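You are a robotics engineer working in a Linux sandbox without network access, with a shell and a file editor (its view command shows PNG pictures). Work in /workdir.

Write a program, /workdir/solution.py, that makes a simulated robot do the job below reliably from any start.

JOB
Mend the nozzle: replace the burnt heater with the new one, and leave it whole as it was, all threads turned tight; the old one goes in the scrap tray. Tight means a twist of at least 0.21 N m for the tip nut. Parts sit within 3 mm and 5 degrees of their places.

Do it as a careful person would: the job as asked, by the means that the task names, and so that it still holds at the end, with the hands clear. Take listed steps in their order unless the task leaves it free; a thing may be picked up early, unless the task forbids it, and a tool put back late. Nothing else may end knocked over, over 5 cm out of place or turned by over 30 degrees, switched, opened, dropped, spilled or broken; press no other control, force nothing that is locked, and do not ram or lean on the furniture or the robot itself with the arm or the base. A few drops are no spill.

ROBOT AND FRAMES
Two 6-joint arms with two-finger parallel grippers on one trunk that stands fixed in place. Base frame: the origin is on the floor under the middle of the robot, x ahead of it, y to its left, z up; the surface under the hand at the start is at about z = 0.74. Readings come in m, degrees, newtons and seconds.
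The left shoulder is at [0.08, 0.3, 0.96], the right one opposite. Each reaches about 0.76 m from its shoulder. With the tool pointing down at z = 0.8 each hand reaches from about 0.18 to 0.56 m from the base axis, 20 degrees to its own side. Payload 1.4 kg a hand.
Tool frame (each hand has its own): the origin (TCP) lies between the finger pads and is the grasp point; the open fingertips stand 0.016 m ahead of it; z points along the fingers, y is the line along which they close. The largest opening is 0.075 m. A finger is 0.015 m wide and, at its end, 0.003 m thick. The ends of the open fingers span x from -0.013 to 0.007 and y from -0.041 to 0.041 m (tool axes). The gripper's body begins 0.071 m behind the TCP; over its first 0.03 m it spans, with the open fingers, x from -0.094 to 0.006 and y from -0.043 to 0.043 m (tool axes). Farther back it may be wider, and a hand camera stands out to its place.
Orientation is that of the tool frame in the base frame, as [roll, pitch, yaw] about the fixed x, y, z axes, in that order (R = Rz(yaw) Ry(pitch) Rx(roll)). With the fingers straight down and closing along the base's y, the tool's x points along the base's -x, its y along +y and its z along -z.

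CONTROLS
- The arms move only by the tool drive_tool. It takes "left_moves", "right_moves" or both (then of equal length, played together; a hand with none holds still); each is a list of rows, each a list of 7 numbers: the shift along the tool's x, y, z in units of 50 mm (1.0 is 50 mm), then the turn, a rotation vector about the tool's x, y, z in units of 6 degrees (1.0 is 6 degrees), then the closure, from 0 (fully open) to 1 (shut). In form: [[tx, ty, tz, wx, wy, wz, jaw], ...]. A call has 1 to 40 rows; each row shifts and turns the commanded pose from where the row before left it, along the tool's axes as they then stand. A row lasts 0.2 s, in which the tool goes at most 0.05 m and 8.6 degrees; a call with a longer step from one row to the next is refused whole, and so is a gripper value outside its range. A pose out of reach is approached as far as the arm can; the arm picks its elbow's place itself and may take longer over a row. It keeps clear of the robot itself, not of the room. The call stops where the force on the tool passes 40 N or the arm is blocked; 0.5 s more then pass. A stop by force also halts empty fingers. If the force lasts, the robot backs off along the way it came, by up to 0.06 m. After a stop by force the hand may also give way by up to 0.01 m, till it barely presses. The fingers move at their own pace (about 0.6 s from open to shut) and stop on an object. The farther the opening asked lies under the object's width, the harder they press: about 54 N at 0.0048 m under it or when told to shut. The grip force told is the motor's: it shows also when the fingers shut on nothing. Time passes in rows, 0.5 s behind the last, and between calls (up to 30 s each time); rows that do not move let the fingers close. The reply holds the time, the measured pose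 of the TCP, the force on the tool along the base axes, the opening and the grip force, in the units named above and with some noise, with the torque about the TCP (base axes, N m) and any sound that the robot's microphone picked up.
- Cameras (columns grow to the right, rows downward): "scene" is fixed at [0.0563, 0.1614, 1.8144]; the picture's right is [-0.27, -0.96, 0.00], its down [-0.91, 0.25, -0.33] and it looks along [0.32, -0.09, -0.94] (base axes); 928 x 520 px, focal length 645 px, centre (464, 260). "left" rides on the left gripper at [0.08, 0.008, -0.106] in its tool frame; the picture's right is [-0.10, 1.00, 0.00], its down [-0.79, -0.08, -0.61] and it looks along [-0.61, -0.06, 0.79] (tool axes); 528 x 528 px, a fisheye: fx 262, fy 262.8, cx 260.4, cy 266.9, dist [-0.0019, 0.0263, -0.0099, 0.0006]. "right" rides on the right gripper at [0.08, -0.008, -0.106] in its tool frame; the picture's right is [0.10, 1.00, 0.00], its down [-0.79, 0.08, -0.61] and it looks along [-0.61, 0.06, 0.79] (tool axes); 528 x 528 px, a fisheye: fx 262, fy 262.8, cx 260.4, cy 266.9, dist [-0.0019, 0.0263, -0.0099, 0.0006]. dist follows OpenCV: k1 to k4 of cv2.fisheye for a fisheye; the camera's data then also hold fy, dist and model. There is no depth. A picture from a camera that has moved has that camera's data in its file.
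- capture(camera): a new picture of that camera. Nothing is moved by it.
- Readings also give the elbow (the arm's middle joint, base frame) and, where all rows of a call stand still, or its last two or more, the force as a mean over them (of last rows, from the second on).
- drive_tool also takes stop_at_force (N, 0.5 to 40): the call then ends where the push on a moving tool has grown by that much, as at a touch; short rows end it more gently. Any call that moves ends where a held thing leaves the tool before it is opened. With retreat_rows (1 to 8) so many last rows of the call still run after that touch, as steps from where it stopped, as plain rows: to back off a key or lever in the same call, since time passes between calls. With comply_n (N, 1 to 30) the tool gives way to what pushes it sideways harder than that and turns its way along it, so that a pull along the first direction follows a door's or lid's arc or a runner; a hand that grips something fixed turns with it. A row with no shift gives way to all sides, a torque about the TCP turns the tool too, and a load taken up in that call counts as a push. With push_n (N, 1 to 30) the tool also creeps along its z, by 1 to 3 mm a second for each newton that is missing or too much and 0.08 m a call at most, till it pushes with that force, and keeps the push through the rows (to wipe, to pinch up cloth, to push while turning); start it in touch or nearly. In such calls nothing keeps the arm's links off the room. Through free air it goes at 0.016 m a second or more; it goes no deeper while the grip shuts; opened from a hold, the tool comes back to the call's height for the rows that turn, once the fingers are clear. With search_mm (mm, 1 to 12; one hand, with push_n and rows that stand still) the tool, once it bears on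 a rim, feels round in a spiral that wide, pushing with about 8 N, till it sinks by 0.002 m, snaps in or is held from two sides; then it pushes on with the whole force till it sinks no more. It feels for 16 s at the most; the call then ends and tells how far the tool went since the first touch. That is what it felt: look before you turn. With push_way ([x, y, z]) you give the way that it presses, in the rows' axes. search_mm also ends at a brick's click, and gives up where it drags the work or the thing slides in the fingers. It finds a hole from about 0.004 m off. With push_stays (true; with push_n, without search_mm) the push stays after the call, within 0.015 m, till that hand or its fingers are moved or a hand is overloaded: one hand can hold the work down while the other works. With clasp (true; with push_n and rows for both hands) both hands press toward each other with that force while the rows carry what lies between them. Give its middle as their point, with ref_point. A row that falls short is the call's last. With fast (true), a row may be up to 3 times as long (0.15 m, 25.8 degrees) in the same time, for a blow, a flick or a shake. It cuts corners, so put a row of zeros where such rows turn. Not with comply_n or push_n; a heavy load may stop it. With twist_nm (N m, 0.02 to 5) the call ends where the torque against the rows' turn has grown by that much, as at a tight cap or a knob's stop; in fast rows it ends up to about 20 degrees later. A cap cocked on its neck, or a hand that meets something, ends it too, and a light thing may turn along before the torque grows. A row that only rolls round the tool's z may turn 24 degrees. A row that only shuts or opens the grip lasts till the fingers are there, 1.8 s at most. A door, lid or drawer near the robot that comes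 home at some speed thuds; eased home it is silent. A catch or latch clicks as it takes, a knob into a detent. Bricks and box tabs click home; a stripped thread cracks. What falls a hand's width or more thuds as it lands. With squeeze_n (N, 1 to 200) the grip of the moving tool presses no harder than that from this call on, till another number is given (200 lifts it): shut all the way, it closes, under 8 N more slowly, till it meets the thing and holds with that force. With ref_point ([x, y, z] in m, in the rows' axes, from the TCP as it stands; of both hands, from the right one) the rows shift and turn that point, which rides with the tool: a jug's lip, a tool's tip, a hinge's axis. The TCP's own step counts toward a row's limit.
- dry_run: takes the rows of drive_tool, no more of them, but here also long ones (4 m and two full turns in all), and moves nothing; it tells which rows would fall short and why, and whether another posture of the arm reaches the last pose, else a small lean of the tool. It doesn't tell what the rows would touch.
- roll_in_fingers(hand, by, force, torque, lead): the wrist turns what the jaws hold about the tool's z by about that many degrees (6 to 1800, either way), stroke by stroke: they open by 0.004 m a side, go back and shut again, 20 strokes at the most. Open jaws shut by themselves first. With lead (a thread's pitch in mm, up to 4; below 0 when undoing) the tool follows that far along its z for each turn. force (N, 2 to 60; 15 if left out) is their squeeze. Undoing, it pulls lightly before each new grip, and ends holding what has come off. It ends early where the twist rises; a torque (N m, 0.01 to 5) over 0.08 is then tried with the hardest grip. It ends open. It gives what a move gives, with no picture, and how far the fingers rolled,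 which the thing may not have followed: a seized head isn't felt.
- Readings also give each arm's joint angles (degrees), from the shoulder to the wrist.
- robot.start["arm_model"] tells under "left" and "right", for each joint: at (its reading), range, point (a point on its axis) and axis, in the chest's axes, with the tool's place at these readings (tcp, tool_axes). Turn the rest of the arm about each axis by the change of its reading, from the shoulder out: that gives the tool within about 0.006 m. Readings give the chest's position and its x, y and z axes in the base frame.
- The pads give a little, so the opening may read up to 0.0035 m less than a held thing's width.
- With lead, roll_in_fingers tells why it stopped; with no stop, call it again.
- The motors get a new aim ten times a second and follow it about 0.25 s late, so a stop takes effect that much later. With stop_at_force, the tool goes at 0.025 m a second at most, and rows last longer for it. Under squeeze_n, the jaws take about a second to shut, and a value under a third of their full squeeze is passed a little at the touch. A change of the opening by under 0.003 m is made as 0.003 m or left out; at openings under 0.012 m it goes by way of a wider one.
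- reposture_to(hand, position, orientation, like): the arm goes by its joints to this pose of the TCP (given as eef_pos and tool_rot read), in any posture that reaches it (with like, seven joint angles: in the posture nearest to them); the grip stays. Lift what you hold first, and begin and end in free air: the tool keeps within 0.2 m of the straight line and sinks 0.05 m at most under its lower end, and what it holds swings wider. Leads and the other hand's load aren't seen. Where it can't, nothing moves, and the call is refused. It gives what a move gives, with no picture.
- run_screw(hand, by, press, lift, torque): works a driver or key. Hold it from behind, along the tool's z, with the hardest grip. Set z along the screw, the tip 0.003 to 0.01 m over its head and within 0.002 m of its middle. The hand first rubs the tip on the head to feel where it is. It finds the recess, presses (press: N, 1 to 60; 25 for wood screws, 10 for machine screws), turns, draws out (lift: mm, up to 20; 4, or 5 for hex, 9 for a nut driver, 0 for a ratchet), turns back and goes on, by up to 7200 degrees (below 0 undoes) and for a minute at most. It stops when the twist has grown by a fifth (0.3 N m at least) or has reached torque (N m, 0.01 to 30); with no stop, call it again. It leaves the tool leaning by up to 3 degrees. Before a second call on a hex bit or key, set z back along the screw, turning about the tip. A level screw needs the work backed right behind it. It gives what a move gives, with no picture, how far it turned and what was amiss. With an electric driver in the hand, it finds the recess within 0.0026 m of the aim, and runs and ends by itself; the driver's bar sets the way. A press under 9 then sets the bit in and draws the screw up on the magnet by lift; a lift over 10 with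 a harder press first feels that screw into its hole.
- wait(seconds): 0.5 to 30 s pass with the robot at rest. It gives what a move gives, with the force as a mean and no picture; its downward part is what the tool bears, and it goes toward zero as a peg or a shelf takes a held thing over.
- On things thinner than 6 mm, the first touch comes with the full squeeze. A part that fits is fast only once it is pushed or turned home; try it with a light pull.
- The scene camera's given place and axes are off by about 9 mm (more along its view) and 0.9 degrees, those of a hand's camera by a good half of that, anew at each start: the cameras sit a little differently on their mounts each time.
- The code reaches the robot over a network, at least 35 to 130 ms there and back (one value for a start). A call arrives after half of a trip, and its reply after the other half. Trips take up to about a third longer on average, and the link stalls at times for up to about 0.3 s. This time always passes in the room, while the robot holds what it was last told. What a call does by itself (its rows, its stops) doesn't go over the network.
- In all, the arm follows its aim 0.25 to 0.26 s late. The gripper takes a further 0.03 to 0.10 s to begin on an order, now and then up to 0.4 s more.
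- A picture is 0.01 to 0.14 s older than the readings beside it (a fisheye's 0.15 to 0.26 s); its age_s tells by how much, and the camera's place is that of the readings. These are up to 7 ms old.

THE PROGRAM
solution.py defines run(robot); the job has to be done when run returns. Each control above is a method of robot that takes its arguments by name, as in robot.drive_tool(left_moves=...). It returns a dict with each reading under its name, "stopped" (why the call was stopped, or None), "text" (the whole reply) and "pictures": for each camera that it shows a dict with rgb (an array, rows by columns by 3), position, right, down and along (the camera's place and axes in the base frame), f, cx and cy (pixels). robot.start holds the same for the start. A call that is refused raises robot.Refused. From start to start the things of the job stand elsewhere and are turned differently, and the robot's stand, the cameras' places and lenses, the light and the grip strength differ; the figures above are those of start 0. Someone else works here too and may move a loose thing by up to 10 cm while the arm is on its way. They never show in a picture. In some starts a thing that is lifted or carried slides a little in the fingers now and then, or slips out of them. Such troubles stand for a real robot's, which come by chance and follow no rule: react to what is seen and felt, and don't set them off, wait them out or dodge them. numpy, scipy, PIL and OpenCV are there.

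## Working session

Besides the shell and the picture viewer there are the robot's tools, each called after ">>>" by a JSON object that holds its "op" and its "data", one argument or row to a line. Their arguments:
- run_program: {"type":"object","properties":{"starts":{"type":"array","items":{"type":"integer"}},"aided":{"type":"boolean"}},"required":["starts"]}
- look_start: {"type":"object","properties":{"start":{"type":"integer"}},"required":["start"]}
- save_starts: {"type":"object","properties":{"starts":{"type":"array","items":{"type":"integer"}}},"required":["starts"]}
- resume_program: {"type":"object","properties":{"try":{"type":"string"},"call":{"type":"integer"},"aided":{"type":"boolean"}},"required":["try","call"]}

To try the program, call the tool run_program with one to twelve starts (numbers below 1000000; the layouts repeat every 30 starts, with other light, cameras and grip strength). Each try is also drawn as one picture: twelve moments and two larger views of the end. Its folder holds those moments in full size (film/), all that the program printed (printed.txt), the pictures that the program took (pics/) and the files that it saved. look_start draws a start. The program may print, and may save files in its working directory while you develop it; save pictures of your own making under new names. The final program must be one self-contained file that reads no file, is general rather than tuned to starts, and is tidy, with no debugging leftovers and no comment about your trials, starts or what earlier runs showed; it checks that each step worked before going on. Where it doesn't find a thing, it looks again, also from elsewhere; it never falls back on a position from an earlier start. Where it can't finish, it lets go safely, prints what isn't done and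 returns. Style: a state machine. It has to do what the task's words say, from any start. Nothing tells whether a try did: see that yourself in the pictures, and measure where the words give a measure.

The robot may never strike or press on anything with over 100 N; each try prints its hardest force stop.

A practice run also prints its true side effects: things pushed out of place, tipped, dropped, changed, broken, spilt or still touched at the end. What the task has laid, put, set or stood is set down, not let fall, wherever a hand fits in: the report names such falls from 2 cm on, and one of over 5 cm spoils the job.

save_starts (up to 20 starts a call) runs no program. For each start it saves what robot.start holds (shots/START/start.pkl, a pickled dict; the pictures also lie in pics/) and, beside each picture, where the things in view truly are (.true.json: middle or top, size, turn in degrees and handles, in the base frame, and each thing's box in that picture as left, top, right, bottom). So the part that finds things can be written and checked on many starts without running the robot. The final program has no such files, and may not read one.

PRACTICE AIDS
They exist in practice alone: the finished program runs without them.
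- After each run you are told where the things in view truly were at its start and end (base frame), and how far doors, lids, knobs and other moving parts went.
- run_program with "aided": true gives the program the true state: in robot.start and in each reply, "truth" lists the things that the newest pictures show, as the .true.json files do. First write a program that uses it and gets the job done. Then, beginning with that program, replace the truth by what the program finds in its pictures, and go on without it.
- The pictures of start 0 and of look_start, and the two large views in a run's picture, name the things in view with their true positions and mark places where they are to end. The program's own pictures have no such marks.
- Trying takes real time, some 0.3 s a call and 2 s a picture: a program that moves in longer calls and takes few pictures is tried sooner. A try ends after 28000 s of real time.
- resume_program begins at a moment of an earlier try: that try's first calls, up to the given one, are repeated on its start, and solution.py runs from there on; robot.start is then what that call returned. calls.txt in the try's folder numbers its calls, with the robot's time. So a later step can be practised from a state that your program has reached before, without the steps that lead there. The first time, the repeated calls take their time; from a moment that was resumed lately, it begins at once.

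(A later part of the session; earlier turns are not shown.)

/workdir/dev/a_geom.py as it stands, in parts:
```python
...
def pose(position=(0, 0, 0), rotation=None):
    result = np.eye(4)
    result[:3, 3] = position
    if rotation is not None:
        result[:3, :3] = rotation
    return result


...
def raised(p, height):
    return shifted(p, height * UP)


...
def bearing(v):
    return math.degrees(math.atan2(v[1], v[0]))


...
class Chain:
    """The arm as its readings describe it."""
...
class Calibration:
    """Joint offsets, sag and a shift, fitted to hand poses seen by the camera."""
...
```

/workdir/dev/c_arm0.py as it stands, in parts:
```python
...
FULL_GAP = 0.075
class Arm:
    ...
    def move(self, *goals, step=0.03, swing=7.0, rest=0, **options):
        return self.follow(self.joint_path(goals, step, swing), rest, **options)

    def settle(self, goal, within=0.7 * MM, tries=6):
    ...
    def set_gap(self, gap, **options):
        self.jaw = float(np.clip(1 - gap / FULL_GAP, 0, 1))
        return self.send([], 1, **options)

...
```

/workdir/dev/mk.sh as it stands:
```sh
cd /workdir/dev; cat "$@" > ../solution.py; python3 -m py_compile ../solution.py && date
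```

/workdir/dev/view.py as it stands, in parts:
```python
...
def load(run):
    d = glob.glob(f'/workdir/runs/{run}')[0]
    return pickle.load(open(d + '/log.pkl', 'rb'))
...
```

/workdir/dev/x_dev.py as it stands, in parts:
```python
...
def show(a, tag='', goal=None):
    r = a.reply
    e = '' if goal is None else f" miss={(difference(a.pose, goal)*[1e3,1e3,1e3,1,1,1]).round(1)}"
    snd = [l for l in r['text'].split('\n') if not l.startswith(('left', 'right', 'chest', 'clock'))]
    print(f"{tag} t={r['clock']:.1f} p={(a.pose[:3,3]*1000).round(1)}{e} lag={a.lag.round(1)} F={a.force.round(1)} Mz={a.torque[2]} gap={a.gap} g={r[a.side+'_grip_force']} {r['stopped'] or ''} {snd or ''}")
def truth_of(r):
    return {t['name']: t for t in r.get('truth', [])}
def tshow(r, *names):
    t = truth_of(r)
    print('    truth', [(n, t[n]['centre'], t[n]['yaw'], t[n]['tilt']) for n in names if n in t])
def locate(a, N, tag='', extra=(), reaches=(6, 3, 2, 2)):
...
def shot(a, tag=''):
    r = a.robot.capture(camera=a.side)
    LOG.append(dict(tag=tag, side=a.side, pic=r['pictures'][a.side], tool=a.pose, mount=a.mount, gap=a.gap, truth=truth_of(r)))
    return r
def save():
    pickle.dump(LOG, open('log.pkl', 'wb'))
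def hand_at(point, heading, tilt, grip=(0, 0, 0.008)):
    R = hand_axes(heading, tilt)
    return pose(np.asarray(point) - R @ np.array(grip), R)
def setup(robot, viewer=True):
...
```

```bash
cd /workdir/dev; cat b_vision0.py; cat c_arm0.py; cat x_dev.py; cat e5.py; cat view.py
```

```text
# ---------------------------------------------------------------------------
# Pictures, and fitting the outlines of known shapes to them
# ---------------------------------------------------------------------------
GREEN = np.array([-0.3, 1.0, -0.7])
DARK = np.array([-0.3, -0.6, -0.1])
LIGHT = -DARK
ORANGE = np.array([1.0, -0.3, -0.7])
GOLD = np.array([0.6, 0.4, -1.0])


class Picture:
    def __init__(self, data):
        self.rgb = np.asarray(data["rgb"], np.float32)
        axes = np.array([data["right"], data["down"], data["along"]], float).T
        self.pose = pose(data["position"], Rotation.from_matrix(axes).as_matrix())
        self.focal = np.array([data["f"], data.get("fy", data["f"])], float)
        self.centre = np.array([data["cx"], data["cy"]], float)
        self.dist = np.array(data["dist"], float) if data.get("model") == "fisheye" else None
        self.size = np.array(self.rgb.shape[1::-1])

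    def stretch(self, theta):
        t2 = theta * theta
        k = self.dist
        return 1 + t2 * (k[0] + t2 * (k[1] + t2 * (k[2] + t2 * k[3])))

    def project(self, points):
        """Pixels of points that are given in the camera's frame."""
        if self.dist is None:
            return points[..., :2] / np.maximum(points[..., 2:], 1e-3) * self.focal + self.centre
        radius = np.hypot(points[..., 0], points[..., 1]) + 1e-12
        theta = np.arctan2(radius, points[..., 2])
        return points[..., :2] * (theta * self.stretch(theta) / radius)[..., None] * self.focal + self.centre

    def rays(self, pixels):
        flat = (np.asarray(pixels, float) - self.centre) / self.focal
        if self.dist is None:
            return unit(np.concatenate([flat, np.ones_like(flat[..., :1])], -1))
        radius = np.linalg.norm(flat, axis=-1) + 1e-12
        theta = radius
        for _ in range(6):
            theta = radius / self.stretch(theta)
        return np.concatenate([flat * (np.sin(theta) / radius)[..., None], np.cos(theta)[..., None]], -1)

    def shows(self, pixels, margin=5):
        inside = (pixels > margin).all(-1) & (pixels < self.size - 1 - margin).all(-1)
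        if self.dist is not None:
            inside &= np.linalg.norm(pixels - self.size / 2, axis=-1) < 0.525 * self.size[0] - margin
        return inside

    def colours(self, pixels):
        pixels = np.asarray(pixels, np.float32)
        return cv2.remap(self.rgb, pixels[..., 0], pixels[..., 1], cv2.INTER_LINEAR)

    def edges(self, pixels, normals, colours, reach):
        """Along each outward normal, the place where that colour falls off most."""
        steps = np.arange(-reach - 1.5, reach + 1.51, 0.5)
        line = pixels[:, None] + steps[None, :, None] * normals[:, None]
        along = np.stack([-normals[:, 1], normals[:, 0]], 1)[:, None]
        profile = sum(self.colours(line + aside * along) for aside in (-0.8, 0, 0.8)) / 3
        profile = np.einsum("nsc,nc->ns", profile, colours)
        fall = profile[:, :-4] - profile[:, 4:]
        best = np.argmax(fall[:, 1:-1], 1) + 1
        before, peak, after = (fall[np.arange(len(best)), best + k] for k in (-1, 0, 1))
        offset = steps[best + 2] + 0.25 * (before - after) / np.minimum(before - 2 * peak + after, -1e-6)
        found = (peak >= before) & (peak >= after) & (peak > 6)
        return pixels + np.where(found, offset, 0)[:, None] * normals, found


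def circle(radius, z, corners=36, centre=(0, 0), phase=0.0):
    angles = np.radians(phase + np.arange(corners) * 360.0 / corners)
    return np.stack([centre[0] + radius * np.cos(angles), centre[1] + radius * np.sin(angles),
                     np.full(corners, float(z))], 1) * MM


def lathe(*profile, **shape):
    """Corner points of a convex solid from (radius, height) pairs in mm."""
    return np.vstack([circle(radius, z, **shape) for radius, z in profile])


def block(half_x, half_y, low, high):
    return np.array([[x, y, z] for z in (low, high) for x in (-half_x, half_x) for y in (-half_y, half_y)]) * MM


def silhouette(points):
    """Outline of a convex solid seen from the origin, and its edges' inward normals."""
    ahead = unit(points.mean(0))
    across = unit(np.cross(ahead, [0.31, 0.9, 0.1]))
    local = points @ np.array([across, np.cross(ahead, across), ahead]).T
    flat = (1000 * local[:, :2] / np.maximum(local[:, 2:], 1e-4)).astype(np.float32)
    outline = points[cv2.convexHull(flat, returnPoints=False)[:, 0]]
    normals = unit(np.cross(outline, np.roll(outline, -1, 0)))
    return outline, normals * np.sign(normals @ ahead)[:, None]


def outline_marks(picture, solids, spacing=2.5):
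    """Visible points on the outlines of solids: points, pixel normals, colours.

    A solid is (corner points in the camera's frame, colour). Later solids hide
    earlier ones; one without a colour only hides.
    """
    outlines = [silhouette(points) for points, _ in solids]
    marks = [(np.zeros((0, 3)), np.zeros((0, 2)), np.zeros((0, 3)))]
    for k, (_, colour) in enumerate(solids):
        if colour is None:
            continue
        first, inward = outlines[k]
        second = np.roll(first, -1, 0)
        lengths = np.linalg.norm(picture.project(first) - picture.project(second), axis=1) + 1e-9
        ends = np.r_[0, np.cumsum(lengths)]
        places = np.arange(spacing / 2, min(ends[-1], 3000), spacing)
        edge = np.searchsorted(ends, places) - 1
        way = second[edge] - first[edge]
        points = first[edge] + ((places - ends[edge]) / lengths[edge])[:, None] * way
        pixels = picture.project(points)
        along = unit(picture.project(points + 1e-3 * way) - pixels)
        normals = np.stack([along[:, 1], -along[:, 0]], 1)
        normals *= -np.sign(((picture.project(points + 1e-4 * inward[edge]) - pixels) * normals).sum(1))[:, None]
        seen = picture.shows(pixels)
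        for _, cover in outlines[k + 1:]:
            seen &= (unit(points) @ cover.T).min(1) < -2.5 / picture.focal[0]
        marks.append((points[seen], normals[seen], np.tile(colour, (seen.sum(), 1))))
    return [np.vstack(column) for column in zip(*marks)]


def fit_outline(picture, marks_at, placing, spread, reaches, start=None):
    """Fit the values from which placing makes a pose in the camera's frame.

    Returns the values, the number of marks that lie on an edge, and their share.
    """
    spread = np.asarray(spread, float)
    values = np.zeros(len(spread)) if start is None else start / spread
    hits, total = 0, 1
    for reach in reaches:
        placed = placing(values * spread)
        points, normals, colours = marks_at(placed)
        if len(points) < 8:
            return values * spread, 0, 0.0
        pixels, found = picture.edges(picture.project(points), normals, colours, reach)
        own = apply(inverse(placed), points)[found]
        pixels, normals, total = pixels[found], normals[found], len(points)
        soft = max(0.35, reach / 6)

        def misses(v):
            return ((picture.project(apply(placing(v * spread), own)) - pixels) * normals).sum(1)

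        for _ in range(5):
            miss = misses(values)
            jac = np.stack([(misses(values + 1e-3 * e) - miss) / 1e-3 for e in np.eye(len(values))], 1)
            weight = 1 / (soft ** 2 + miss ** 2) / 4
            normal = jac.T @ (jac * weight[:, None]) + np.eye(len(values))
            values = values - np.linalg.solve(normal, jac.T @ (weight * miss) + values)
        hits = int((np.abs(misses(values)) < 0.8).sum())
    return values * spread, hits, hits / total


# One finger's outline as the hand camera sees it (mm, tool frame, y from the pad's face).
FINGER_OUTLINE = np.array([[-48.14, 1.93, -35.72], [-6.39, -0.11, 12.8], [6.23, 0.22, 15.16],
                           [7.43, 2.59, 14.4], [7.61, 7.4, -13.24], [7.53, 23.43, -51.61]]) * MM
FINGER_TIP = np.vstack([FINGER_OUTLINE[1:5], np.array([[7.5, 0, -13], [-29, 1, -13], [-29, 7, -13]]) * MM])
FINGER_ROOT = np.vstack([FINGER_OUTLINE[[0, 4, 5]], np.array([[7.5, 0, -13], [-29, 1, -13], [7.5, 2, -70],
                                                              [7.5, 26, -70], [-75, 2, -70], [-75, 26, -70]]) * MM])


def on_finger(points, side, gap):
    return points * [1, side, 1] + [0, side * gap / 2, 0]


def finger_solids(tool, gap):
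    """The fingers, as solids that hide things, for a tool pose in the camera's frame."""
    return [(apply(tool, on_finger(part, side, gap)), None) for side in (1, -1) for part in (FINGER_TIP, FINGER_ROOT)]


def fit_mount(picture, mount, gap):
    """Where the camera really sits on the hand, from the open fingers' outlines."""
    def marks_at(tool):
        points, normals = [], []
        for side in (1, -1):
            corners = apply(tool, on_finger(FINGER_OUTLINE, side, gap))
            for edge, (count, begin, end) in enumerate([(34, 0.15, 1), (7, 0, 1), (3, 0, 1), (14, 0, 1), (28, 0, 0.9)]):
                way = corners[edge + 1] - corners[edge]
                line = corners[edge] + np.outer(begin + (end - begin) * (np.arange(count) + 0.5) / count, way)
                along = unit(picture.project(line + 1e-3 * way) - picture.project(line))
                points.append(line)
                normals.append(side * np.stack([along[:, 1], -along[:, 0]], 1))
        points = np.vstack(points)
        return points, np.vstack(normals), np.tile([-0.2, -0.4, -0.4], (len(points), 1))

    def placing(step):
        return inverse(mount @ nudged(np.eye(4), step))

    spread = [3 * MM, 3 * MM, 6 * MM, 0.32, 0.32, 0.32]
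    step, _, share = fit_outline(picture, marks_at, placing, spread, (24, 16, 10, 6, 3, 2, 2))
    return inverse(placing(step)), share


# The fixture, in a frame on the nozzle's axis at the table's level.
FIXTURE = ([(block(44.8, 75, 0, 9.9), GREEN)]
           + [(lathe((6.3, 10), (6.3, 16), corners=6, centre=(x, y)), DARK) for x in (-28, 28) for y in (-58.15, 58.15)]
           + [(block(35.7, 35.7, 10, 30.2), DARK), (lathe((24, 30), (24, 50)), None)])


def placed_solids(where, solids):
    return [(apply(where, points), colour) for points, colour in solids]


# ---------------------------------------------------------------------------
# One arm: friction-compensated moves of the real hand
# ---------------------------------------------------------------------------
FULL_GAP = 0.075


class Arm:
    FRICTION = np.array([0.3, 0.8, 0.55, 0.55, 0.6, 0.37])

    def __init__(self, robot, side):
        self.robot, self.side = robot, side
        self.chain = Chain(robot.start, side)
        self.calibration = Calibration(self.chain)
        self.q = self.chain.rest.copy()
        self.play = 0.0
        self.note(robot.start)
        self.command = self.read.copy()
        self.bias = np.zeros(6)
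        self.jaw = 1 - self.gap / FULL_GAP
        self.jaw = 0.0
        self.first_picture = Picture(robot.start["pictures"][side])
        self.mount = inverse(self.read) @ self.first_picture.pose

    def note(self, reply):
        side = self.side
        self.reply = reply
        rotation = Rotation.from_euler("xyz", reply[side + "_tool_rot"], degrees=True).as_matrix()
        self.read = pose(reply[side + "_eef_pos"], rotation)
        before = self.q
        self.q = self.chain.solve(self.read, np.array(reply[side + "_joint angles"])[JOINTS])[0]
        self.play = float(np.clip(self.play + (self.q[0] - before[0]) / abs(Calibration.PLAY), -1, 1))
        self.gap = reply[side + "_finger_gap"]
        self.force = np.array(reply.get(side + "_mean force", reply[side + "_wrist_force"]), float)
        self.torque = np.array(reply[side + "_torque"], float)
        return reply

    @property
    def pose(self):
        return self.calibration.forward(self.q, self.play)

    @property
    def lag(self):
        return self.chain.solve(self.command, self.q)[0] - self.q

    def send(self, commands, rest=0, **options):
        """Play commanded tool poses, one row each (more where a step is long)."""
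        rows = []
        for goal in commands:
            step = difference(goal, self.command)
            count = max(1, math.ceil(length(step[:3]) / 0.045), math.ceil(length(step[3:]) / 8.2))
            for _ in range(count):
                axes = self.command[:3, :3].T
                rows.append([*map(float, axes @ step[:3] / count / 0.05), *map(float, axes @ step[3:] / count / 6), self.jaw])
                self.command = nudged(self.command, step / count)
        rows += [[0.0] * 6 + [self.jaw]] * rest
        for first in range(0, len(rows), 40):
            reply = self.note(self.robot.drive_tool(**{self.side + "_moves": rows[first:first + 40]}, **options))
            if reply["stopped"]:
                self.command = self.read.copy()
                break
        return reply

    def joint_path(self, goals, step=0.03, swing=7.0):
        """Joint readings along straight lines of the real hand through the goals."""
        here, q, path = self.pose, self.q, []
        for goal in goals:
            way = difference(goal, here)
            count = max(1, math.ceil(length(way[:3]) / step), math.ceil(length(way[3:]) / swing))
            for k in range(1, count + 1):
                target = nudged(here, way * k / count)
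                new, reached = self.calibration.solve(target, q, self.play)
                if not reached or self.chain.room(new) < -4:
                    raise RuntimeError(f"unreachable {target[:3, 3]} {new}")
                q = new
                path.append(q)
            here = goal
        return path

    def follow(self, path, rest=0, **options):
        """Follow joint readings, each joint led by what its friction takes."""
        commands, before = [], self.q
        for q in path:
            lead = self.FRICTION * np.clip((q - before) / 0.12, -1, 1)
            commands.append(self.chain.forward(q + lead + self.bias))
            before = q
        return self.send(commands, rest, **options)

    def move(self, *goals, step=0.03, swing=7.0, rest=0, **options):
        return self.follow(self.joint_path(goals, step, swing), rest, **options)

    def settle(self, goal, within=0.7 * MM, tries=6):
        for _ in range(tries):
            if length((goal - self.pose)[:3, 3]) < within and length(difference(goal, self.pose)[3:]) < 0.8:
                return True
            path = self.joint_path([goal])
            self.follow(path)
            self.bias = np.clip(self.bias + 0.4 * (path[-1] - self.q), -1.5, 1.5)
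        return False

    def set_gap(self, gap, **options):
        self.jaw = float(np.clip(1 - gap / FULL_GAP, 0, 1))
        return self.send([], 1, **options)

    def photo(self):
        return Picture(self.robot.capture(camera=self.side)["pictures"][self.side])


import pickle
np.set_printoptions(precision=4, suppress=True, linewidth=200)
LOG = []
def show(a, tag='', goal=None):
    r = a.reply
    e = '' if goal is None else f" miss={(difference(a.pose, goal)*[1e3,1e3,1e3,1,1,1]).round(1)}"
    snd = [l for l in r['text'].split('\n') if not l.startswith(('left', 'right', 'chest', 'clock'))]
    print(f"{tag} t={r['clock']:.1f} p={(a.pose[:3,3]*1000).round(1)}{e} lag={a.lag.round(1)} F={a.force.round(1)} Mz={a.torque[2]} gap={a.gap} g={r[a.side+'_grip_force']} {r['stopped'] or ''} {snd or ''}")
def truth_of(r):
    return {t['name']: t for t in r.get('truth', [])}
def tshow(r, *names):
    t = truth_of(r)
    print('    truth', [(n, t[n]['centre'], t[n]['yaw'], t[n]['tilt']) for n in names if n in t])
def locate(a, N, tag='', extra=(), reaches=(6, 3, 2, 2)):
    r = a.robot.capture(camera=a.side); pic = Picture(r['pictures'][a.side])
    guess = a.pose
    fingers = finger_solids(inverse(a.mount), a.gap)
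    solids = FIXTURE + [(lathe((18.5, 50), (18.5, 118), (12, 150)), None)]
    def placing(step): return inverse(nudged(guess, step) @ a.mount) @ N
    step, hits, share = fit_outline(pic, lambda p: outline_marks(pic, placed_solids(p, solids) + fingers), placing, [10*MM]*3 + [3]*3, reaches)
    print(f'  locate {tag} step={(step*[1e3,1e3,1e3,1,1,1]).round(1)} hits={hits} share={share:.2f}')
    if hits > 80 and share > .55: a.calibration.learn(a.q, a.play, nudged(guess, step))
    LOG.append(dict(tag=tag, side=a.side, pic=r['pictures'][a.side], tool=a.pose, mount=a.mount, gap=a.gap, truth=truth_of(r), N=N))
    return r
def shot(a, tag=''):
    r = a.robot.capture(camera=a.side)
    LOG.append(dict(tag=tag, side=a.side, pic=r['pictures'][a.side], tool=a.pose, mount=a.mount, gap=a.gap, truth=truth_of(r)))
    return r
def save():
    pickle.dump(LOG, open('log.pkl', 'wb'))
def hand_at(point, heading, tilt, grip=(0, 0, 0.008)):
    R = hand_axes(heading, tilt)
    return pose(np.asarray(point) - R @ np.array(grip), R)
def setup(robot, viewer=True):
    L, R = Arm(robot, 'left'), Arm(robot, 'right')
    tr = truth_of(robot.start)
    N = pose([*tr['tip cap']['centre'][:2], TABLE_Z])
    for a in (L, R):
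        a.mount, share = fit_mount(a.first_picture, a.mount, a.gap); print('mount', a.mount[:3, 3], share)
    n = N[:3, 3]; h = bearing(n - [0.06, 0.3, 0])
    L.move(raised(L.pose, 0.07), hand_at(n + [0, 0, 0.21] - 0.07 * direction(h), h, 15), rest=1)
    locate(L, N, 'first', reaches=(30, 20, 12, 8, 5, 3, 2, 2))
    if viewer:
        hr = bearing(n - [0.06, -0.3, 0])
        R.move(raised(R.pose, 0.05), hand_at(n + [0, 0, 0.2] - 0.17 * direction(hr + 25), hr + 25, 40), rest=1)
        locate(R, N, 'first', reaches=(30, 20, 12, 8, 5, 3, 2, 2))
    return L, R, N, n, h
def run(robot):
    try: body(robot)
    finally: save()
def take_cap(L, N, n, h):
    L.jaw = 1 - 0.05 / FULL_GAP
    g = hand_at(n + [0, 0, 0.141], h, 15)
    L.move(raised(g, 0.03)); locate(L, N, 'above')
    L.move(g, step=0.008); L.settle(g, 0.0015, 2)
    L.set_gap(0, squeeze_n=40)
    L.move(raised(g, 0.04), step=0.006); show(L, 'pull')
    put(L, N, n + [-0.1, 0.16, 0], 0.009, 15, 0.2)
def put(L, N, p, hgt, tilt, top):
    hp = bearing(p - [0.06, 0.3, 0])
    gp = hand_at(p + [0, 0, hgt], hp, tilt)
    L.move(raised(gp, top - hgt), raised(gp, 0.012)); locate(L, N, 'over')
    L.move(raised(gp, -0.002), step=0.003); show(L, 'down', gp)
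    L.set_gap(0.055)
    L.move(raised(gp, 0.04)); locate(L, N, 'left')
    L.move(raised(gp, 0.19 - hgt))
def body(robot):
    L, R, N, n, h = setup(robot)
    take_cap(L, N, n, h)
    z = 0.128
    at = lambda hd, z: hand_at(n + [0, 0, z], hd, 15)
    L.move(at(-60, z + 0.04)); locate(L, N, 'above nut')
    L.move(at(-60, z), step=0.008); locate(L, N, 'at nut')
    for k in range(4):
        L.settle(at(-60, z), 0.0012, 2)
        L.set_gap(0, squeeze_n=50); show(L, 'grip', at(-60, z))
        if k == 0:
            for hd in (-56, -52, -48, -44, -40):
                L.move(at(hd, z)); show(L, 'turn', at(hd, z))
        L.move(at(60, z)); show(L, 'turn', at(60, z)); 
        r = locate(L, N, 'turned'); tshow(r, 'tip nut'); shot(R, 'turned')
        z = truth_of(r)['tip nut']['centre'][2] - 0.74 + 0.0035
        L.set_gap(0.05)
        L.move(at(-60, z)); 
import sys, pickle, glob, cv2, numpy as np
def load(run):
    d = glob.glob(f'/workdir/runs/{run}')[0]
    return pickle.load(open(d + '/log.pkl', 'rb'))
def sheet(items, box=None, z=2, cols=4, out='/workdir/pics/a.png', gamma=1.):
    ims = []
    for e in items:
        im = e['pic']['rgb'] if isinstance(e, dict) else e
        b = e.get('box', box) if isinstance(e, dict) else box
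        if b: im = im[b[1]:b[3], b[0]:b[2]]
        if gamma != 1: im = (255 * (im / 255.) ** gamma).astype(np.uint8)
        im = cv2.resize(np.ascontiguousarray(im), None, fx=z, fy=z, interpolation=cv2.INTER_CUBIC)
        if isinstance(e, dict): cv2.putText(im, str(e.get('i', '')) + ' ' + e['tag'], (4, 16), 0, 0.55, (255, 255, 0), 1)
        ims.append(im)
    h = max(i.shape[0] for i in ims); w = max(i.shape[1] for i in ims)
    W = np.zeros((h * ((len(ims) + cols - 1) // cols), w * min(cols, len(ims)), 3), np.uint8)
    for k, im in enumerate(ims): W[k // cols * h:k // cols * h + im.shape[0], k % cols * w:k % cols * w + im.shape[1]] = im
    cv2.imwrite(out, W[..., ::-1])
if __name__ == '__main__':
    log = load(sys.argv[1])
    for i, e in enumerate(log): e['i'] = i
    if len(sys.argv) == 2:
        print([(i, e['side'][0], e['tag']) for i, e in enumerate(log)])
    else:
        idx = eval(sys.argv[2]); box = eval(sys.argv[3]) if len(sys.argv) > 3 else None
        sheet([log[i] for i in idx], box, float(sys.argv[4]) if len(sys.argv) > 4 else 1, int(sys.argv[5]) if len(sys.argv) > 5 else 4, gamma=.75)
```

```bash
cd /workdir/dev; cat > e6.py <<'EOF'
def take_cap(L, N, n, h):
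    L.jaw = 1 - 0.05 / FULL_GAP
    g = hand_at(n + [0, 0, 0.141], h, 15)
    L.move(raised(g, 0.03)); locate(L, N, 'above')
    L.move(g, step=0.008); L.settle(g, 0.0015, 2)
    L.set_gap(0, squeeze_n=40)
    L.move(raised(g, 0.04), step=0.006); show(L, 'pull')
    put(L, N, n + [-0.1, 0.16, 0], 0.009, 15, 0.2)
def put(L, N, p, hgt, tilt, top):
    hp = bearing(p - [0.06, 0.3, 0])
    gp = hand_at(p + [0, 0, hgt], hp, tilt)
    L.move(raised(gp, top - hgt), raised(gp, 0.012)); locate(L, N, 'over')
    L.move(raised(gp, -0.001), step=0.003); show(L, 'down', gp)
    L.set_gap(0.06)
    L.move(raised(gp, 0.04)); locate(L, N, 'left')
    L.move(raised(gp, 0.19 - hgt))
def body(robot):
    L, R, N, n, h = setup(robot)
    W = (12, 8, 5, 3, 2, 2)
    take_cap(L, N, n, h)
    z = 0.128
    at = lambda hd, z, t=15: hand_at(n + [0, 0, z], hd, t)
    for hd in (50, 0, -60):
        L.move(at(hd, z + 0.045)); locate(L, N, 'above nut', reaches=W)
    L.move(at(-60, z), step=0.008); locate(L, N, 'at nut')
    for k in range(14):
        L.settle(at(-60, z), 0.0012, 2)
        L.set_gap(0, squeeze_n=50)
        L.move(at(60, z))
        r = locate(L, N, 'turned'); z0 = truth_of(r)['tip nut']['centre'][2]
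        if k >= 2:
            here = L.pose
            L.move(raised(here, 0.006), step=0.003); show(L, 'pull', here)
            r = shot(L, 'pulled'); tshow(r, 'tip nut')
            if truth_of(r)['tip nut']['centre'][2] > z0 + 0.003: break
            L.move(here)
        z = z0 - 0.74 + 0.0035
        L.set_gap(0.05)
        L.move(at(-60, z))
    print('strokes', k + 1)
    L.move(at(60, z + 0.04), step=0.006); locate(L, N, 'nut off'); shot(R, 'nut off')
    put(L, N, n + [-0.05, 0.2, 0], 0.0105, 15, 0.2)
    for name, z, lift, p, hgt in (('insulating ring', 0.117, 0.05, n + [0, 0.16, 0], 0.009), ('shield tube', 0.100, 0.06, n + [-0.1, 0.25, 0], 0.042), ('burnt heater', 0.097, 0.065, n + [0.0, 0.25, 0], 0.047)):
        L.jaw = 1 - 0.06 / FULL_GAP
        L.move(at(h, 0.19, 20)); locate(L, N, 'above ' + name); shot(R, 'before ' + name)
        L.move(at(h, z, 20), step=0.01); L.settle(at(h, z, 20), 0.001, 3); locate(L, N, 'at ' + name)
        L.set_gap(0, squeeze_n=20); show(L, 'grip ' + name, at(h, z, 20)); shot(L, 'gripped')
        L.move(at(h, z + lift, 20), step=0.005); show(L, 'lifted'); r = locate(L, N, 'lifted'); shot(R, 'lifted'); print({k: (v['centre'], v['tilt']) for k, v in truth_of(r).items()})
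        L.move(at(h, z + lift + 0.02, 20), step=0.01); locate(L, N, 'lifted'); shot(R, 'lifted')
        put(L, N, p, hgt, 20, z + lift + 0.02)
    L.move(at(h, 0.19, 20)); locate(L, N, 'bare')
    L.move(at(h, 0.12, 20)); locate(L, N, 'bare')
    L.move(at(h, 0.19, 20))
EOF
sh mk.sh a_geom.py b_vision0.py c_arm0.py x_dev.py e6.py; python3 -c "
import json;print(json.load(open('/workdir/shots/0/pics/000_scene.true.json')) if 0 else '')"; ls /workdir/shots/0 /workdir/shots/0/pics
```

```text
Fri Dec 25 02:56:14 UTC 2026

/workdir/shots/0:
pics
start.pkl

/workdir/shots/0/pics:
000_left.json
000_left.png
000_left.true.json
000_right.json
000_right.png
000_right.true.json
000_scene.json
000_scene.png
000_scene.true.json
```

>>> {"op": "run_program", "data": {
  "starts": [0],
  "aided": true
}}

```text
start 0: the program crashed; ended at 0 s after 0 calls; force stops 0; side effects: none; picture: runs/008_start0/film.png
truly, at the start (base frame, m): new heater middle [0.28, -0.023, 0.768], turned -23.0 degrees; shield tube middle [0.48, 0.1, 0.823], turned -90.0 degrees; insulating ring middle [0.48, 0.1, 0.853], turned -90.0 degrees; tip nut middle [0.48, 0.1, 0.865], turned -90.0 degrees; tip cap middle [0.48, 0.1, 0.881], turned -90.0 degrees; burnt heater middle [0.48, 0.1, 0.817], turned -90.0 degrees; scrap top [0.5, -0.18, 0.744], turned -90.0 degrees; scrap tray middle [0.5, -0.18, 0.754], turned -90.0 degrees; core middle [0.249, 0.08, 0.764], turned -78.0 degrees; leaflet middle [0.758, 0.129, 0.873], turned -99.0 degrees
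truly, at the end (base frame, m): new heater middle [0.28, -0.023, 0.768], turned -23.0 degrees; shield tube middle [0.48, 0.1, 0.823], turned -90.0 degrees; insulating ring middle [0.48, 0.1, 0.853], turned -90.0 degrees; tip nut middle [0.48, 0.1, 0.865], turned -90.0 degrees; tip cap middle [0.48, 0.1, 0.881], turned -90.0 degrees; burnt heater middle [0.48, 0.1, 0.817], turned -90.0 degrees; scrap top [0.5, -0.18, 0.744], turned -90.0 degrees; scrap tray middle [0.5, -0.18, 0.754], turned -90.0 degrees; core middle [0.249, 0.08, 0.764], turned -78.0 degrees; leaflet middle [0.758, 0.129, 0.873], turned -99.0 degrees
Traceback (most recent call last):
KeyError: 'run'
```

```bash
cd /workdir/dev; cat >> x_dev.py <<'EOF'
def run(robot):
    try: body(robot)
    finally: save()
EOF
sh mk.sh a_geom.py b_vision0.py c_arm0.py x_dev.py e6.py
```

```text
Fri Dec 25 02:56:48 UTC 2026
```

>>> {"op": "run_program", "data": {
  "starts": [0],
  "aided": true
}}

```text
start 0: the program crashed; ended at 268 s after 177 calls; force stops 0; side effects: hn nut is still touched; picture: runs/009_start0/film.png
truly, at the start (base frame, m): new heater middle [0.28, -0.023, 0.768], turned -23.0 degrees; shield tube middle [0.48, 0.1, 0.823], turned -90.0 degrees; insulating ring middle [0.48, 0.1, 0.853], turned -90.0 degrees; tip nut middle [0.48, 0.1, 0.865], turned -90.0 degrees; tip cap middle [0.48, 0.1, 0.881], turned -90.0 degrees; burnt heater middle [0.48, 0.1, 0.817], turned -90.0 degrees; scrap top [0.5, -0.18, 0.744], turned -90.0 degrees; scrap tray middle [0.5, -0.18, 0.754], turned -90.0 degrees; core middle [0.249, 0.08, 0.764], turned -78.0 degrees; leaflet middle [0.758, 0.129, 0.873], turned -99.0 degrees
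truly, at the end (base frame, m): new heater middle [0.28, -0.023, 0.768], turned -23.0 degrees; shield tube middle [0.48, 0.1, 0.823], turned -84.0 degrees; insulating ring middle [0.48, 0.1, 0.853], turned -40.0 degrees; tip nut middle [0.48, 0.1, 0.872], turned 151.0 degrees; tip cap middle [0.371, 0.264, 0.748], turned -68.0 degrees; burnt heater middle [0.48, 0.1, 0.818], turned -89.0 degrees; scrap top [0.5, -0.18, 0.744], turned -90.0 degrees; scrap tray middle [0.5, -0.18, 0.754], turned -90.0 degrees; core middle [0.249, 0.08, 0.764], turned -78.0 degrees; leaflet middle [0.758, 0.129, 0.873], turned -99.0 degrees
, 0.1, 0.87], 151.0, 0)]
  locate turned step=[ 0.  -1.2  0.2 -0.1 -0.  -0.1] hits=274 share=0.90
pull t=202.3 p=[476.7  98.1 881. ] miss=[-0.9 -0.2  0.3  0.   0.4  0.1] lag=[-0.1  0.2 -1.4  1.5  0.  -0.3] F=[-6.4  3.  -4.5] Mz=-0.04 gap=0.0282 g=54.6  
    truth [('tip nut', [0.48, 0.1, 0.871], -89.0, 0)]
  locate turned step=[-0.2  0.1  0.1 -0.1  0.1 -0.1] hits=271 share=0.90
pull t=217.7 p=[476.7  98.  883.5] miss=[-0.6  0.1  0.2  0.1  0.4 -0. ] lag=[-0.1  0.3 -1.2  1.2  0.  -0.1] F=[-4.4  2.2 -3.2] Mz=0.04 gap=0.0282 g=53.6  
    truth [('tip nut', [0.48, 0.1, 0.871], 31.0, 0)]
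  locate turned step=[ 0.3 -0.   0.2  0.  -0.1  0.1] hits=279 share=0.91
pull t=232.8 p=[476.4  97.  880.6] miss=[-0.7 -0.4  0.4  0.1  0.4  0.3] lag=[-0.2  0.2 -1.   1.  -0.  -0.6] F=[-7.7  4.  -3.4] Mz=0.01 gap=0.0283 g=54.6  
    truth [('tip nut', [0.48, 0.1, 0.872], 151.0, 0)]
strokes 14
  locate nut off step=[2.1 0.3 0.1 0.1 0.1 0.1] hits=251 share=0.92
  locate over step=[-12.9  -2.1   4.2   0.2  -0.4   1.3] hits=154 share=0.80
down t=250.1 p=[436.2 303.2 754.1] miss=[ 8.2  3.2 -4.1  0.3 -0.3 -2.9] lag=[ 0.1 -0.7  1.5 -0.7  0.8  3.3] F=[-1.8 -0.4  0.3] Mz=-0.03 gap=0.0503 g=0.1  
  locate left step=[ 0.5  2.3  0.6 -0.8  0.7 -1.2] hits=171 share=0.84
  locate above insulating ring step=[ 6.4  0.  -3.3  0.1 -0.5  0. ] hits=261 share=0.88
  locate at insulating ring step=[-0.9  0.6  0.2  0.3  0.5 -0.1] hits=314 share=0.86
grip insulating ring t=264.0 p=[476.8 102.2 863.8] miss=[-0.7  1.  -0.7  0.3  0.3 -1.1] lag=[ 0.2  1.2 -1.9  1.7  1.4  2.9] F=[-0.8  0.2  0.1] Mz=0.01 gap=0.0361 g=16.2  
lifted t=267.9 p=[473.2 103.5 888.9] lag=[ 0.1 -2.2 -3.2  2.3  1.2  3. ] F=[  0.5  -0.2 -10.3] Mz=-0.07 gap=0.0328 g=16.0  
  locate lifted step=[ 0.2 -0.1 -1.6  0.  -0.  -0.1] hits=298 share=0.89
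Traceback (most recent call last):
  File "solution.py", line 567, in run
    try: body(robot)
         ~~~~^^^^^^^
  File "solution.py", line 616, in body
    L.move(at(h, z + lift, 20), step=0.005); show(L, 'lifted'); r = locate(L, N, 'lifted'); shot(R, 'lifted'); print({k: (v['centre'], v['tilt']) for k, v in truth_of(r).items()})
                                                                                                                          ~^^^^^^^^^^
KeyError: 'centre'
```

```bash
cd /workdir; grep -E "pull|truth|turned" runs/009_start0/printed.txt | cut -c1-210
```

```text
pull t=14.2 p=[477.9 100.6 926.9] lag=[-0.   0.2 -0.1  0.2  0.2  0. ] F=[-1.6  1.3  0. ] Mz=-0.01 gap=0.0208 g=32.2  ['heard: pop']
  locate turned step=[ 0.4 -0.1  0.3  0.9  0.  -0. ] hits=276 share=0.88
  locate turned step=[-0.8 -1.1  0.2 -0.1 -0.1 -0.3] hits=282 share=0.90
  locate turned step=[ 0.6 -0.2  0.1 -0.1 -0.1 -0. ] hits=281 share=0.90
pull t=68.0 p=[477.7  99.2 878. ] miss=[-0.4 -0.   0.5  0.1  0.4 -0.1] lag=[ 0.1 -0.2 -1.   1.   0.  -0. ] F=[-5.3  3.2 -4.7] Mz=-0.03 gap=0.0283 g=53.9  
    truth [('tip nut', [0.48, 0.1, 0.866], -89.0, 0)]
  locate turned step=[-0.3 -0.5  0.  -0.1  0.1 -0.1] hits=279 share=0.90
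pull t=81.4 p=[476.9  98.2 878. ] miss=[-0.8 -0.2  0.6  0.   0.4 -0.1] lag=[ 0.  -0.1 -1.2  1.1  0.1 -0. ] F=[-7.   4.  -4.4] Mz=0.02 gap=0.0282 g=54.1  
    truth [('tip nut', [0.48, 0.1, 0.867], 31.0, 0)]
  locate turned step=[ 0.2  0.2  0.   0.1 -0.1  0.1] hits=284 share=0.92
pull t=94.8 p=[477.3  98.4 878.8] miss=[-0.4 -0.1  0.8 -0.1  0.  -0. ] lag=[-0.1  0.4 -2.   1.8  0.  -0.1] F=[-3.5  2.9 -2.8] Mz=0.01 gap=0.0282 g=54.4  
    truth [('tip nut', [0.48, 0.1, 0.867], 151.0, 0)]
  locate turned step=[ 0.2  0.7 -0.3 -0.1  0.   0. ] hits=282 share=0.91
pull t=110.4 p=[476.5  97.1 876.6] miss=[-0.5 -0.1  0.4 -0.1  0.   0. ] lag=[-0.   0.3 -2.3  2.1 -0.  -0.2] F=[-3.5  2.3 -0.4] Mz=0.02 gap=0.0283 g=53.5  
    truth [('tip nut', [0.48, 0.1, 0.868], -89.0, 0)]
  locate turned step=[-0.1 -0.1  0.4  0.2  0.1 -0. ] hits=273 share=0.90
pull t=126.0 p=[476.4  98.1 883.8] miss=[-1.   0.2  0.6  0.1  0.4 -0.1] lag=[ 0.1  0.4 -2.1  1.5 -0.  -0.1] F=[-6.3  3.  -4.8] Mz=-0.02 gap=0.0278 g=53.5  
    truth [('tip nut', [0.48, 0.1, 0.868], 30.0, 0)]
  locate turned step=[-0.6 -0.1 -0.5  0.   0.2 -0. ] hits=279 share=0.91
pull t=141.4 p=[477.   99.1 879.5] miss=[-1.   0.3  0.4  0.2  0.6  0. ] lag=[-0.1 -0.2 -1.   0.8 -0.  -0.2] F=[-6.8  2.7 -5.7] Mz=-0.01 gap=0.0283 g=54.0  
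    truth [('tip nut', [0.48, 0.1, 0.869], 151.0, 0)]
  locate turned step=[ 0.4  0.4 -0.1 -0.2  0.1  0.1] hits=282 share=0.91
pull t=156.3 p=[476.2  97.3 878.6] miss=[-1.1 -0.   0.4  0.   0.4 -0. ] lag=[-0.   0.1 -1.8  1.5  0.1 -0.1] F=[-5.2  3.3 -1.5] Mz=-0.01 gap=0.0283 g=54.2  
    truth [('tip nut', [0.48, 0.1, 0.869], -89.0, 0)]
  locate turned step=[ 0.1 -0.5  0.1  0.  -0.1 -0.1] hits=278 share=0.90
pull t=172.0 p=[477.3  97.7 879.9] miss=[-0.4 -0.4  0.6  0.   0.4 -0.1] lag=[-0.1 -0.1 -1.4  1.3  0.1 -0.1] F=[-2.   0.7 -3.8] Mz=-0.02 gap=0.0283 g=54.0  
    truth [('tip nut', [0.48, 0.1, 0.87], 30.0, 0)]
  locate turned step=[-0.2  0.4 -0.   0.2 -0.1  0.1] hits=277 share=0.90
pull t=187.3 p=[478.2 101.8 884.9] miss=[-1.1  0.3  0.3  0.2  0.6  0. ] lag=[-0.   0.1 -1.4  1.3 -0.  -0.2] F=[-5.3  1.2 -5.1] Mz=0.0 gap=0.028 g=53.7  
    truth [('tip nut', [0.48, 0.1, 0.87], 151.0, 0)]
  locate turned step=[ 0.  -1.2  0.2 -0.1 -0.  -0.1] hits=274 share=0.90
pull t=202.3 p=[476.7  98.1 881. ] miss=[-0.9 -0.2  0.3  0.   0.4  0.1] lag=[-0.1  0.2 -1.4  1.5  0.  -0.3] F=[-6.4  3.  -4.5] Mz=-0.04 gap=0.0282 g=54.6  
    truth [('tip nut', [0.48, 0.1, 0.871], -89.0, 0)]
  locate turned step=[-0.2  0.1  0.1 -0.1  0.1 -0.1] hits=271 share=0.90
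pull t=217.7 p=[476.7  98.  883.5] miss=[-0.6  0.1  0.2  0.1  0.4 -0. ] lag=[-0.1  0.3 -1.2  1.2  0.  -0.1] F=[-4.4  2.2 -3.2] Mz=0.04 gap=0.0282 g=53.6  
    truth [('tip nut', [0.48, 0.1, 0.871], 31.0, 0)]
  locate turned step=[ 0.3 -0.   0.2  0.  -0.1  0.1] hits=279 share=0.91
pull t=232.8 p=[476.4  97.  880.6] miss=[-0.7 -0.4  0.4  0.1  0.4  0.3] lag=[-0.2  0.2 -1.   1.  -0.  -0.6] F=[-7.7  4.  -3.4] Mz=0.01 gap=0.0283 g=54.6  
    truth [('tip nut', [0.48, 0.1, 0.872], 151.0, 0)]
    L.move(at(h, z + lift, 20), step=0.005); show(L, 'lifted'); r = locate(L, N, 'lifted'); shot(R, 'lifted'); print({k: (v['centre'], v['tilt']) for k, v in truth_of(r).items()})
```

View /workdir/runs/009_start0/film.png

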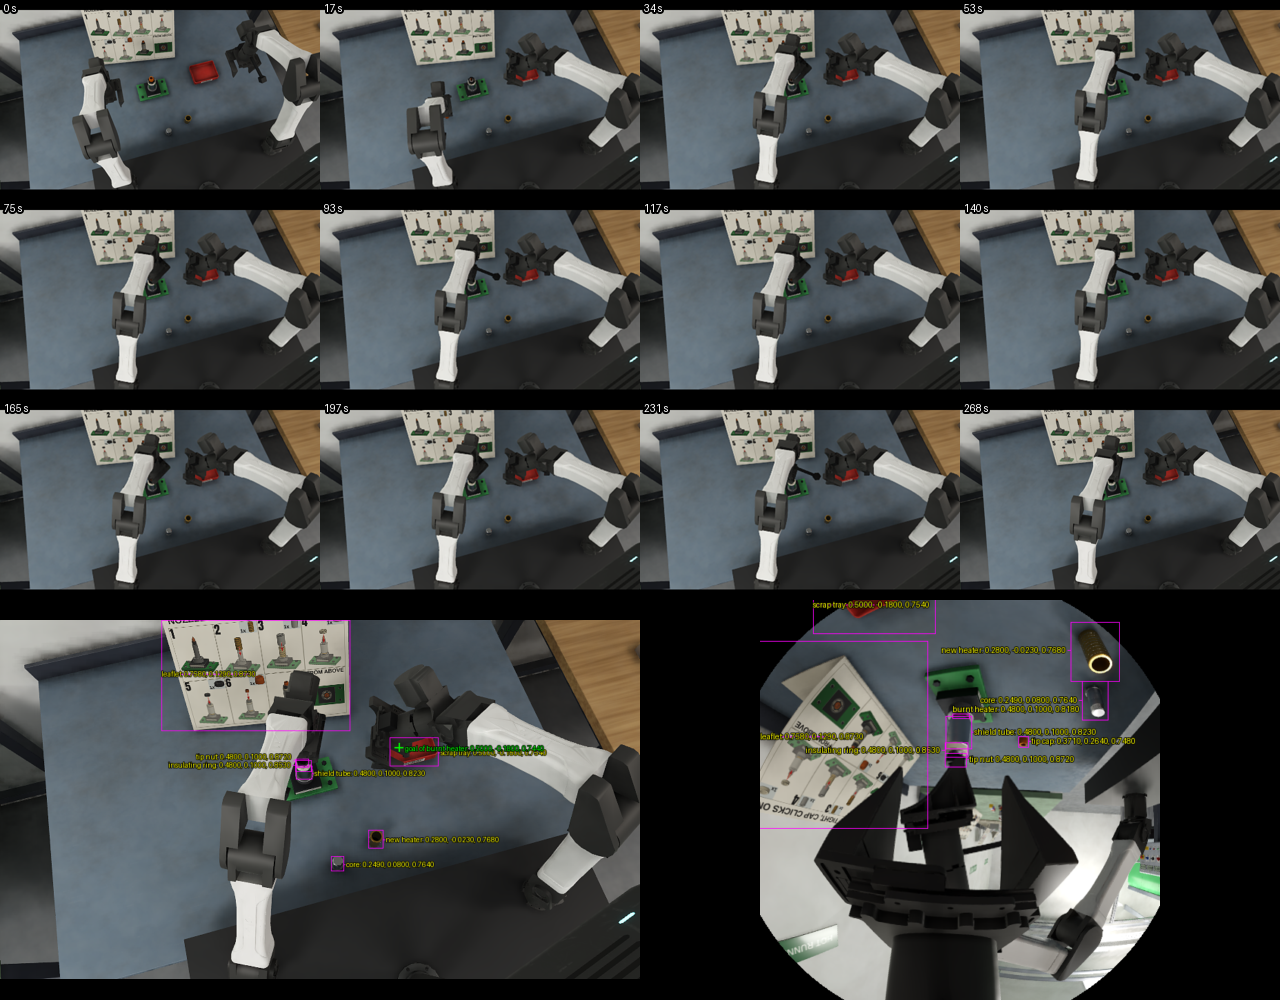

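```bash
cd /workdir/dev; python3 - <<'EOF'
s=open('x_dev.py').read()
s=s.replace('''def run(robot):
    try: body(robot)''','''class Counted:
    def __init__(self, robot, calls=0): self._r, self.calls, self.start, self.Refused = robot, calls, robot.start, robot.Refused
    def __getattr__(self, name):
        f = getattr(self._r, name)
        def g(*a, **k):
            self.calls += 1
            return f(*a, **k)
        return g
def checkpoint(name, robot, L, R, *rest):
    L.robot = R.robot = None
    pickle.dump((robot.calls, [dict(vars(a), chain=vars(a.chain), calibration={k: v for k, v in vars(a.calibration).items() if k != 'chain'}, first_picture=None) for a in (L, R)], rest), open(f'cp_{name}.pkl', 'wb'))
    L.robot = R.robot = robot
    print('CHECKPOINT', name, 'call', robot.calls)
def restore(path, robot):
    calls, arms, rest = pickle.load(open('/workdir/runs/' + path, 'rb'))
    robot.calls = calls; out = []
    for d in arms:
        a = Arm.__new__(Arm); vars(a).update(d)
        a.chain = Chain.__new__(Chain); vars(a.chain).update(d['chain'])
        a.calibration = Calibration(a.chain); vars(a.calibration).update(d['calibration'])
        a.robot = robot; out.append(a)
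    return (*out, *rest)
def run(robot):
    try: body(Counted(robot))''')
open('x_dev.py','w').write(s)
s=open('e6.py').read()
i=s.index('    for k in range(14)'); j=s.index("    print('strokes'")
s=s[:i]+'''    for k in range(32):
        L.set_gap(0, squeeze_n=50)
        L.move(at(60, z))
        z += 0.0005
        if k >= 12:
            here = L.pose
            L.move(raised(here, 0.010), step=0.004); show(L, 'pull', here)
            r = locate(L, N, 'pulled'); tshow(r, 'tip nut')
            if L.pose[2, 3] > here[2, 3] + 0.005: break
            L.move(here)
        L.set_gap(0.05)
        L.move(at(-60, z))
'''+s[j:]
s=s.replace("print({k: (v['centre'], v['tilt']) for k, v in truth_of(r).items()})","tshow(r, 'insulating ring', 'shield tube', 'burnt heater')")
s=s.replace("    for name, z, lift","    checkpoint('nut', robot, L, R, N, n, h)\n    for name, z, lift")
s+="    checkpoint('bare', robot, L, R, N, n, h)\n"
s=s.replace("    L.move(at(60, z + 0.04), step=0.006)", "    checkpoint('off', robot, L, R, N, n, h, z)\n    L.move(at(60, z + 0.04), step=0.006)")
open('e6.py','w').write(s)
EOF
sh mk.sh a_geom.py b_vision0.py c_arm0.py x_dev.py e6.py
```

```text
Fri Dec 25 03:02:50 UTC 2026
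```

>>> {"op": "run_program", "data": {
  "starts": [0],
  "aided": true
}}

```text
start 0: the program ran to its end; ended at 343 s after 200 calls; force stops 0; side effects: none; picture: runs/010_start0/film.png
truly, at the start (base frame, m): new heater middle [0.28, -0.023, 0.768], turned -23.0 degrees; shield tube middle [0.48, 0.1, 0.823], turned -90.0 degrees; insulating ring middle [0.48, 0.1, 0.853], turned -90.0 degrees; tip nut middle [0.48, 0.1, 0.865], turned -90.0 degrees; tip cap middle [0.48, 0.1, 0.881], turned -90.0 degrees; burnt heater middle [0.48, 0.1, 0.817], turned -90.0 degrees; scrap top [0.5, -0.18, 0.744], turned -90.0 degrees; scrap tray middle [0.5, -0.18, 0.754], turned -90.0 degrees; core middle [0.249, 0.08, 0.764], turned -78.0 degrees; leaflet middle [0.758, 0.129, 0.873], turned -99.0 degrees
truly, at the end (base frame, m): new heater middle [0.28, -0.023, 0.768], turned -23.0 degrees; shield tube middle [0.421, 0.361, 0.765], turned -60.0 degrees; insulating ring middle [0.482, 0.255, 0.745], turned -70.0 degrees; tip nut middle [0.412, 0.3, 0.746], turned -30.0 degrees; tip cap middle [0.371, 0.263, 0.748], turned -68.0 degrees; burnt heater middle [0.503, 0.354, 0.768], turned -72.0 degrees; scrap top [0.5, -0.18, 0.744], turned -90.0 degrees; scrap tray middle [0.5, -0.18, 0.754], turned -90.0 degrees; core middle [0.249, 0.08, 0.764], turned -78.0 degrees; leaflet middle [0.758, 0.129, 0.873], turned -99.0 degrees
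=[478.5 259.4 757.1] miss=[ 1.2 -0.8  0.6 -0.2  0.6 -0. ] lag=[-0.2  0.3 -0.8 -0.7 -0.2 -0.3] F=[-4.7 -0.3  8.4] Mz=0.07 gap=0.0362 g=16.0  
  locate left step=[-0.8 -4.  -0.8  0.1  0.1 -0.5] hits=215 share=0.85
  locate above shield tube step=[ 5.2  2.6 -2.3 -1.3  0.5 -0.6] hits=262 share=0.89
  locate at shield tube step=[-0.8  1.2 -0.8  0.1  0.4  0.1] hits=375 share=0.96
grip shield tube t=299.7 p=[476.9 102.5 844.3] miss=[-0.7  1.4 -3.2  0.2  0.5 -0.2] lag=[ 0.1 -1.5 -1.2  2.2  1.   0. ] F=[ 0.8 -0.7 -0.3] Mz=-0.01 gap=0.0366 g=16.2  
lifted t=303.2 p=[474.9 103.4 897.9] lag=[ 0.2 -1.7 -3.3  2.7  0.6  0.3] F=[-0.3 -0.2 -1.5] Mz=0.01 gap=0.0366 g=16.2  
  locate lifted step=[ 0.4 -0.2 -0.1 -0.1 -0.2 -0.1] hits=290 share=0.88
    truth [('insulating ring', [0.482, 0.255, 0.745], -70.0, 0), ('shield tube', [0.48, 0.101, 0.876], -90.0, 1), ('burnt heater', [0.48, 0.1, 0.818], -90.0, 0)]
  locate lifted step=[ 0.2 -0.4  0.   0.  -0.1  0. ] hits=274 share=0.89
  locate over step=[-4.2 -5.   3.2  0.4 -0.7  1.1] hits=127 share=0.95
down t=310.3 p=[381.  351.4 788.7] miss=[ 3.7  1.8 -0.8 -0.1  0.2  0.2] lag=[ 0.  -0.6 -0.6  0.2 -0.2 -0.2] F=[-3.9 -0.4  5.5] Mz=0.04 gap=0.0356 g=18.0  
  locate left step=[-0.9 -0.3  0.2  0.  -0.  -0.1] hits=134 share=0.93
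  locate above burnt heater step=[ 3.5  3.5 -2.1 -0.4  0.4 -1. ] hits=255 share=0.89
  locate at burnt heater step=[-0.8  0.6 -0.1  0.1  0.4 -0.1] hits=376 share=0.95
grip burnt heater t=322.8 p=[476.  102.2 840. ] miss=[-1.5  1.  -4.6  0.3  0.3  0.2] lag=[ 0.3  0.1 -1.8  1.9  0.6  0.2] F=[-0.3  0.3  0.4] Mz=-0.01 gap=0.0296 g=16.3  
lifted t=326.5 p=[474.2 102.3 897.5] lag=[ 0.3 -1.3 -4.2  3.6  0.3  0. ] F=[-0.2  0.6 -2.7] Mz=-0.02 gap=0.0296 g=16.3  
  locate lifted step=[ 0.5  0.2 -0.8  0.1 -0.2  0.1] hits=296 share=0.89
    truth [('insulating ring', [0.482, 0.255, 0.745], -70.0, 0), ('shield tube', [0.421, 0.361, 0.765], -60.0, 0), ('burnt heater', [0.48, 0.1, 0.874], -91.0, 0)]
  locate lifted step=[ 0.5 -0.1  0.6 -0.1 -0.1 -0. ] hits=274 share=0.89
  locate over step=[-6.  -1.1  4.5  0.9 -0.6  1.3] hits=112 share=0.93
down t=334.1 p=[482.4 351.8 798.8] miss=[ 5.1  2.2  4.3  0.2 -0.4 -0. ] lag=[ 0.2  0.1 -0.5 -0.  -0.3  0. ] F=[-2.1  0.1  4.3] Mz=0.04 gap=0.0288 g=20.6  
  locate left step=[-1.1 -1.  -1.8 -0.2 -0.3  0.3] hits=129 share=0.99
  locate bare step=[ 5.2  1.3 -2.3 -0.7  0.7 -1.5] hits=257 share=0.90
  locate bare step=[-0.9  0.8 -0.   0.   0.4 -0.1] hits=318 share=0.87
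CHECKPOINT bare call 200
```

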